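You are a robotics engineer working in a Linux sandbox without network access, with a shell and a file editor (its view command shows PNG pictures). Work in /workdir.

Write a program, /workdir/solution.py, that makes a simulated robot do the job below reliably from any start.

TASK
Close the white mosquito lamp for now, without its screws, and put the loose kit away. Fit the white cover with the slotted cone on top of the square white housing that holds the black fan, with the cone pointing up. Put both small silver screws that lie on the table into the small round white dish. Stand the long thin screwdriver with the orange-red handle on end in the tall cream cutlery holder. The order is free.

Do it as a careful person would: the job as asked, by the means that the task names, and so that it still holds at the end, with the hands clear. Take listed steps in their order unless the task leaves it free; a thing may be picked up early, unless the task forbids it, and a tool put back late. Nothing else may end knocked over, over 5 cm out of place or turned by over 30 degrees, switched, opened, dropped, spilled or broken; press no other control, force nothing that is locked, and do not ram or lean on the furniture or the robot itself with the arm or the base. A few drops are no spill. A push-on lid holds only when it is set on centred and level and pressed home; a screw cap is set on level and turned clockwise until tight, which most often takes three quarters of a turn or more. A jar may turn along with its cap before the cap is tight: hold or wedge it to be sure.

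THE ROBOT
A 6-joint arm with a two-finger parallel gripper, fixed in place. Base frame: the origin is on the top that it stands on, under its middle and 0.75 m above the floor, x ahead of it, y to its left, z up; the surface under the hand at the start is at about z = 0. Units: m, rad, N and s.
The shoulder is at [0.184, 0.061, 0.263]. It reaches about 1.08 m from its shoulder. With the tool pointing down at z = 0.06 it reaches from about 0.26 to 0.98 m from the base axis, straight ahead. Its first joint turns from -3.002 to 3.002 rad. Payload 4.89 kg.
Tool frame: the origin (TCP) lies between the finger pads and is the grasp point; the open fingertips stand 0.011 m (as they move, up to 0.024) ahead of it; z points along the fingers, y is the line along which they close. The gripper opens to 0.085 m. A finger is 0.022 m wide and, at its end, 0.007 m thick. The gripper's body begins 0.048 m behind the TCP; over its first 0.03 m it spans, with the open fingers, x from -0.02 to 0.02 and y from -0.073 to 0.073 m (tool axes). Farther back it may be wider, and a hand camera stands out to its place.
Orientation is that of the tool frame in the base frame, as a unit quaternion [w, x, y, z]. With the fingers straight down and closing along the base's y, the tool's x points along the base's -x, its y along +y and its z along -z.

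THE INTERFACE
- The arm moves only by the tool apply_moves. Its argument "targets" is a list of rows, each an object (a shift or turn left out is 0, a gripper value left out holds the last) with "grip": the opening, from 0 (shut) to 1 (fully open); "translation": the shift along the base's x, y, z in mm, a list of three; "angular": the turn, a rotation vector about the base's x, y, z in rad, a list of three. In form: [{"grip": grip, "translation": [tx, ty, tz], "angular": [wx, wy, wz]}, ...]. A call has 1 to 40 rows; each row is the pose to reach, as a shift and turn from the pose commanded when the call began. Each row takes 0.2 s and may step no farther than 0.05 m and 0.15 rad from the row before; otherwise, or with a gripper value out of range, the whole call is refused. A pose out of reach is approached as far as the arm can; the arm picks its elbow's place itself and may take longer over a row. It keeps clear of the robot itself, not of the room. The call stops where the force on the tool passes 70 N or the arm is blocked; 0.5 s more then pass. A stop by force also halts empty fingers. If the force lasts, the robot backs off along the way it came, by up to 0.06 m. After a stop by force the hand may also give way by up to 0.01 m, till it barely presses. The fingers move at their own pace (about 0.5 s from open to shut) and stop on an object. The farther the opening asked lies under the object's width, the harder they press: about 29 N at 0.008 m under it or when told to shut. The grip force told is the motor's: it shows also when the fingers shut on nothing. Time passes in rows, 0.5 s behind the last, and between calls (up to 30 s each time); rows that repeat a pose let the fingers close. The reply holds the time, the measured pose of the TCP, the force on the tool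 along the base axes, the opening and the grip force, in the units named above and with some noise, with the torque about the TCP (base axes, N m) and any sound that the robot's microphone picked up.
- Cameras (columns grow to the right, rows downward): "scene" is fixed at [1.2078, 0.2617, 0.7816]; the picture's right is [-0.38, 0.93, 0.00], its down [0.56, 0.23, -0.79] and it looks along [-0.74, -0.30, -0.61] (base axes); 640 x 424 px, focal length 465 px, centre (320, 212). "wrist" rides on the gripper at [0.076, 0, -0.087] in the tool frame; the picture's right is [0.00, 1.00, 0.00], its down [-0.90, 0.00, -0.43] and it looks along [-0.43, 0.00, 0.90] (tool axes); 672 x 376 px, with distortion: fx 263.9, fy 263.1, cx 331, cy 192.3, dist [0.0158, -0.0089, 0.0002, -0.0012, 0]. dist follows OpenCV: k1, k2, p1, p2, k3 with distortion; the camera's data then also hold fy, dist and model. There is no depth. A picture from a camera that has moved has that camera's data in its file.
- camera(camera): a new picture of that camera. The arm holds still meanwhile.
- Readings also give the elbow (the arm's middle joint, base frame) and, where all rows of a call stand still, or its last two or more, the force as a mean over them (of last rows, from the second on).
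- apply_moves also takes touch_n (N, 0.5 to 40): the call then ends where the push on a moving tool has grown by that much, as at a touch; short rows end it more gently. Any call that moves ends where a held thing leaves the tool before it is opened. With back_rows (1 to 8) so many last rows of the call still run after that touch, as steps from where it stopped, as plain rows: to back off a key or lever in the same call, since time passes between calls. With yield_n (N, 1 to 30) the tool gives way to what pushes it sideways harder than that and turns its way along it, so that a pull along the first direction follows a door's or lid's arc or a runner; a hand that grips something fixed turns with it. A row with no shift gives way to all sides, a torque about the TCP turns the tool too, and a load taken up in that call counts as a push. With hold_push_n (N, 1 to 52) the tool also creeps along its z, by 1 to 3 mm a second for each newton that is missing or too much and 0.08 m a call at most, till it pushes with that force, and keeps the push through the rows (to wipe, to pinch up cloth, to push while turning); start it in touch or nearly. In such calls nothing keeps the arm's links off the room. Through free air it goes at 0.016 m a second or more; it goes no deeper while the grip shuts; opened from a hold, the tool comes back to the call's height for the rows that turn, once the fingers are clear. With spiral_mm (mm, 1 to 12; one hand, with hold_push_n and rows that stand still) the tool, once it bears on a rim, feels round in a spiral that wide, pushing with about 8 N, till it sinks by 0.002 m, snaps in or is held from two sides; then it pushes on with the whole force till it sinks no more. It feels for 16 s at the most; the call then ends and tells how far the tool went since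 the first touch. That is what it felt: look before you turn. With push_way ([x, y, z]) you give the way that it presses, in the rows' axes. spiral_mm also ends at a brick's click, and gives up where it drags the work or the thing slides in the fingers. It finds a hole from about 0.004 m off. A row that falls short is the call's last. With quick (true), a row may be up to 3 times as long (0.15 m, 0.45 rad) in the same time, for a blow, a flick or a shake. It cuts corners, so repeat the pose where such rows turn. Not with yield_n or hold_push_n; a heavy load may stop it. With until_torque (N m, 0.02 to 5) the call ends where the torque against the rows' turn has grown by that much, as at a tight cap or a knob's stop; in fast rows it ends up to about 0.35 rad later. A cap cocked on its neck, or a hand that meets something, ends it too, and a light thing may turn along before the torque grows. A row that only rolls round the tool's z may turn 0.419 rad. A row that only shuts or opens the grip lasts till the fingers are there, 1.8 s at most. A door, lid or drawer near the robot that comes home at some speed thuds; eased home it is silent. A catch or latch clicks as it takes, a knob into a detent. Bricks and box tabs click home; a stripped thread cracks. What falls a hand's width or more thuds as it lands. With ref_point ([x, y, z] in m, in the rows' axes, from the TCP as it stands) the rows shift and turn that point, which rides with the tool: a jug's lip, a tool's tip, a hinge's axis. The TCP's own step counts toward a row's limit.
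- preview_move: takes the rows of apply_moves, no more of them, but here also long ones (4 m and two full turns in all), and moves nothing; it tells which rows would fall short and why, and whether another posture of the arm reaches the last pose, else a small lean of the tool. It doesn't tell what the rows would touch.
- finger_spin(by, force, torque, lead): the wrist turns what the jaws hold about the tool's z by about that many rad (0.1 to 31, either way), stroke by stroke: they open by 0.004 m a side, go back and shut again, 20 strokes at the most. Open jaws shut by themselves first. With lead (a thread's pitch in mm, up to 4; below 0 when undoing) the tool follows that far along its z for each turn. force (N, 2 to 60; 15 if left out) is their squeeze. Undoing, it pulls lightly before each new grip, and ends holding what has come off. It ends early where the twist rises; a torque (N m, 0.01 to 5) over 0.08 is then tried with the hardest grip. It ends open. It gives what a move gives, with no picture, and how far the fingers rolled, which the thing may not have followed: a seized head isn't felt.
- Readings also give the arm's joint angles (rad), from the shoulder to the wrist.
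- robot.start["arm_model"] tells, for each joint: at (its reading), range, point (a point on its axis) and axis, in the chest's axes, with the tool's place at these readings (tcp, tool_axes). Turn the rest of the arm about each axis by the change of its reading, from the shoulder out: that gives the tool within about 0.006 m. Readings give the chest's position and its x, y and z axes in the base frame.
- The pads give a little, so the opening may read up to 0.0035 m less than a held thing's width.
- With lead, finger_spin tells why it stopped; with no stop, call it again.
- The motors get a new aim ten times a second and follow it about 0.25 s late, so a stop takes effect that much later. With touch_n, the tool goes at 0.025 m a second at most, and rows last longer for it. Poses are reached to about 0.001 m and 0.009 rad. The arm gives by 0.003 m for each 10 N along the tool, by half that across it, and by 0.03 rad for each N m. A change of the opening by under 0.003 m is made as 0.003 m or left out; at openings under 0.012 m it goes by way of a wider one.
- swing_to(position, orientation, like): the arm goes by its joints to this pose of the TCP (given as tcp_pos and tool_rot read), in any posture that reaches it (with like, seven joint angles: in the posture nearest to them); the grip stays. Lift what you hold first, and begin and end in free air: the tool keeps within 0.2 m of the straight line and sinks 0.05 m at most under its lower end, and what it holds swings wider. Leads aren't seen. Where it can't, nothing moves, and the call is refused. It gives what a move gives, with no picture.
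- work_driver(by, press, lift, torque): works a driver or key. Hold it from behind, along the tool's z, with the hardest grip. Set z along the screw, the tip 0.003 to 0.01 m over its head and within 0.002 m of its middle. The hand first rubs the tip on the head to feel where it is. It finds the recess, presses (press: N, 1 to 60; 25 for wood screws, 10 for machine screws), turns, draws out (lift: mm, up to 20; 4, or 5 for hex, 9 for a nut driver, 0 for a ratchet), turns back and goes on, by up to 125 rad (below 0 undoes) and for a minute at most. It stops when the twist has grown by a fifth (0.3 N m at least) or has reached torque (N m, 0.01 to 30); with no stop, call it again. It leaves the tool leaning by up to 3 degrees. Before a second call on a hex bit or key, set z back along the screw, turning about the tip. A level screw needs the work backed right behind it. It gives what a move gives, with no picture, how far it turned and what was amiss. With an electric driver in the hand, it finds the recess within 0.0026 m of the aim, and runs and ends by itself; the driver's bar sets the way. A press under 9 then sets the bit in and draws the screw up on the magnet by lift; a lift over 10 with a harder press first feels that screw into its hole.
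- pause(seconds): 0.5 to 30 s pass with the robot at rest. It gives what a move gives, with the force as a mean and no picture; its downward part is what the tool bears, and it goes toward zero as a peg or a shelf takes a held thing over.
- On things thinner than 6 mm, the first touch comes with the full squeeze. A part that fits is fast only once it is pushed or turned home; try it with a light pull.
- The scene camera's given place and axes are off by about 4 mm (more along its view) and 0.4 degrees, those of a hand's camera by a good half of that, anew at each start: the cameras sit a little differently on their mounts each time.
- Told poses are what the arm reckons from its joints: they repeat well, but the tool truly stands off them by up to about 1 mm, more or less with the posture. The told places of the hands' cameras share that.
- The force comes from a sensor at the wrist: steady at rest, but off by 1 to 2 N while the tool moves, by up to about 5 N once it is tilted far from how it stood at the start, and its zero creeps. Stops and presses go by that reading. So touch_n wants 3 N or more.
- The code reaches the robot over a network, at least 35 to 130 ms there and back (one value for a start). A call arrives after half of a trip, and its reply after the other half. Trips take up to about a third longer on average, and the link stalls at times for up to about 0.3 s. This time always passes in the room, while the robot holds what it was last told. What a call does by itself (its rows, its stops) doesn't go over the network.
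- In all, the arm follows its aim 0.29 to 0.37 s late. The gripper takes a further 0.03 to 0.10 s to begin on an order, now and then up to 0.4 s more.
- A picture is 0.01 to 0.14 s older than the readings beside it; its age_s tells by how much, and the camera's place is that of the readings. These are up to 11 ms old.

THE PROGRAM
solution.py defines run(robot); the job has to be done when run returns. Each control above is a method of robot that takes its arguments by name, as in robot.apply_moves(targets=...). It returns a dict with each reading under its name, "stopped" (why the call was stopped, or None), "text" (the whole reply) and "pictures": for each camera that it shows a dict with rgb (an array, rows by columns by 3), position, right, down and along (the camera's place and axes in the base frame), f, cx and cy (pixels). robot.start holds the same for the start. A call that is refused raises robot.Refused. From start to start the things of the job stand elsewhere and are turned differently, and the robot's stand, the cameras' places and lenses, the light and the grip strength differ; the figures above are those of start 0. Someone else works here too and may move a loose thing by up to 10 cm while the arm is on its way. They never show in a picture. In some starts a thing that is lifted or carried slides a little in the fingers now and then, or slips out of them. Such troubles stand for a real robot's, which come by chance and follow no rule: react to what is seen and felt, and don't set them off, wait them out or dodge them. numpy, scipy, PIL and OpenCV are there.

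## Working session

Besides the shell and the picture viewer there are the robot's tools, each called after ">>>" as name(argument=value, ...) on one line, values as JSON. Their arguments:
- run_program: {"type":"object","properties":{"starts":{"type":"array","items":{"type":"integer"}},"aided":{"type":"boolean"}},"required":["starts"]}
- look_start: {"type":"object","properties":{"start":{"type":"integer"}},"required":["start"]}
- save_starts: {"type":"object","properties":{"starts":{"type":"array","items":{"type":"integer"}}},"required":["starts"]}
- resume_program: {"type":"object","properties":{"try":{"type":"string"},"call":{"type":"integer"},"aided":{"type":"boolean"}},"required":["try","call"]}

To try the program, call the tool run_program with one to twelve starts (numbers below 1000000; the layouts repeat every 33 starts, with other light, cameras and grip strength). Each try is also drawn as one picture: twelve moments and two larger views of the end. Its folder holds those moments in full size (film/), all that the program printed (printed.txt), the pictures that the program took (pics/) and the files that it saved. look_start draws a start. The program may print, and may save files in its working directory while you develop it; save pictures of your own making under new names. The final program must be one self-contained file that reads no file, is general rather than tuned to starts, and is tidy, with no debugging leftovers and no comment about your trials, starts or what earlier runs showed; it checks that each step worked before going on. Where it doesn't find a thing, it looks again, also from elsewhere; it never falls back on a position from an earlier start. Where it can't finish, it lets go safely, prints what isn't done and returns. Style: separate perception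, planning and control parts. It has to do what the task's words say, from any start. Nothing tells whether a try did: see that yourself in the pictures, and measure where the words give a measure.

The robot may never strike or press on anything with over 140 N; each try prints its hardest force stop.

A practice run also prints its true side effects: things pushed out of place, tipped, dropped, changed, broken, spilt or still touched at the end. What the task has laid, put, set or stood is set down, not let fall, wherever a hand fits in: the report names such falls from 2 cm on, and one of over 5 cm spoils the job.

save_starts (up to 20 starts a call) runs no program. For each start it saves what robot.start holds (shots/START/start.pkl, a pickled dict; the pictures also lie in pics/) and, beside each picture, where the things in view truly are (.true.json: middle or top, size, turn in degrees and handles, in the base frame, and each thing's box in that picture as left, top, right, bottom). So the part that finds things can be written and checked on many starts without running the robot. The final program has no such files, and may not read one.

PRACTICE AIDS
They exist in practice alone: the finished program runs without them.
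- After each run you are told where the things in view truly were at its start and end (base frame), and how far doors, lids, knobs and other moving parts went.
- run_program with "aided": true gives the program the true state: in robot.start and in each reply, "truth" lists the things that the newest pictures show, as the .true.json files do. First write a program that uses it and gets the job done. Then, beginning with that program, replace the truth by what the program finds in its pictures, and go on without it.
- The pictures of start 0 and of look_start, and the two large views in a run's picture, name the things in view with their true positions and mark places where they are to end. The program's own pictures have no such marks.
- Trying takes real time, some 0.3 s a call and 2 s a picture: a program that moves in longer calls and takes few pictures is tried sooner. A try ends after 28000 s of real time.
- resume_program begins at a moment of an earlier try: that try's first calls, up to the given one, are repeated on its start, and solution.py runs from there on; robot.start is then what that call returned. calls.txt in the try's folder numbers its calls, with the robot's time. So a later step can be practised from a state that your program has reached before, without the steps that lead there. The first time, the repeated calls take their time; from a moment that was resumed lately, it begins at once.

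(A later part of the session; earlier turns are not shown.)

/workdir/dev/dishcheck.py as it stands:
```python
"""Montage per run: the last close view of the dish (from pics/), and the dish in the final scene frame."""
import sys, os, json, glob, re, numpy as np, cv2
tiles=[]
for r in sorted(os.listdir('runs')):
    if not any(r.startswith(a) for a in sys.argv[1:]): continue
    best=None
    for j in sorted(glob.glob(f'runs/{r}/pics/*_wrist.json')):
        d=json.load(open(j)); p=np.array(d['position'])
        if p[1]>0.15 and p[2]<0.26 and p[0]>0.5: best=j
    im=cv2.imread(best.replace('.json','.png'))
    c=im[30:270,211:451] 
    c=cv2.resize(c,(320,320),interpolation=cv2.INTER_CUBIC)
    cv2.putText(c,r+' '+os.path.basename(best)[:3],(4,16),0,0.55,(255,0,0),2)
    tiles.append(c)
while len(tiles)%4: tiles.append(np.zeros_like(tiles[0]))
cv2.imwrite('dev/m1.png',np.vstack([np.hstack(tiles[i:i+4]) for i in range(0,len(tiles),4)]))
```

```bash
cd /workdir && python3 dev/dishcheck.py 030 && md5sum solution.py runs/030_start33001/solution.py runs/028_start50/solution.py && grep -v "^Done" runs/028_*/printed.txt runs/030_*/printed.txt; grep -n -i "trial\|start [0-9]\|earlier run\|debug\|practice\|TODO" solution.py
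python3 - <<'EOF'
import cv2,glob,numpy as np
t=[]
for r in sorted(glob.glob('/workdir/runs/030_*')):
    im=cv2.imread(sorted(glob.glob(r+'/film/11_*.png'))[0]); im=cv2.resize(im,(400,265),interpolation=cv2.INTER_AREA)
    cv2.putText(im,r.split('_start')[-1],(4,18),0,0.6,(255,0,0),2); t.append(im)
while len(t)%4: t.append(np.zeros_like(t[0]))
cv2.imwrite('/workdir/dev/m2.png',np.vstack([np.hstack(t[i:i+4]) for i in range(0,len(t),4)]))
EOF
```

```text
e6f583ae2ec087f54238379a0e66c7e2  solution.py
e6f583ae2ec087f54238379a0e66c7e2  runs/030_start33001/solution.py
e6f583ae2ec087f54238379a0e66c7e2  runs/028_start50/solution.py
runs/028_start65/printed.txt:  the cover has moved
runs/028_start71/printed.txt:  it slipped out of the fingers
runs/030_start198027/printed.txt:  the cover has moved
runs/030_start66002/printed.txt:  the cover has moved
```

View /workdir/dev/m1.png

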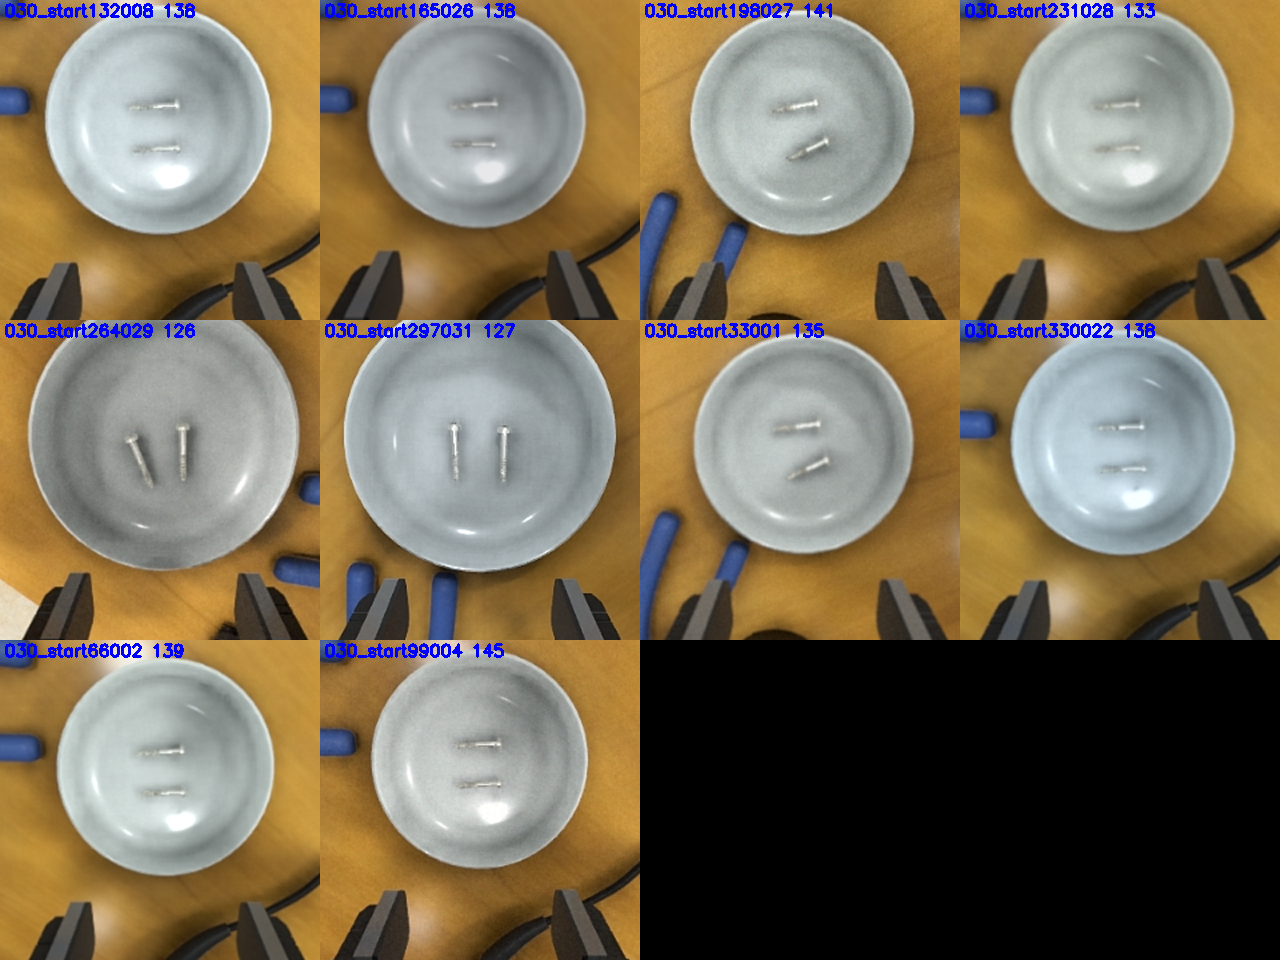

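View /workdir/dev/m2.png

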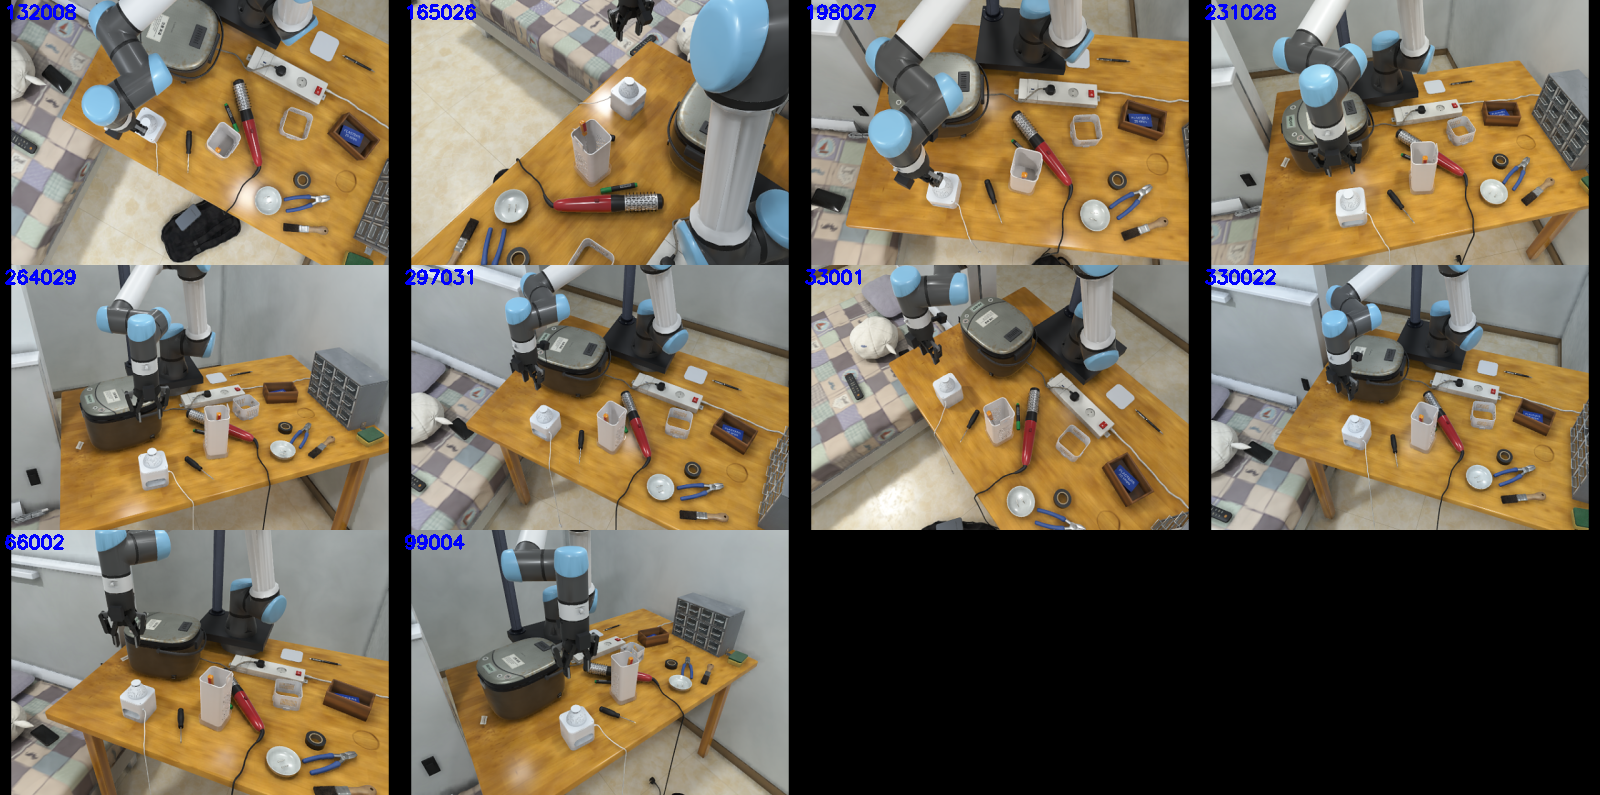

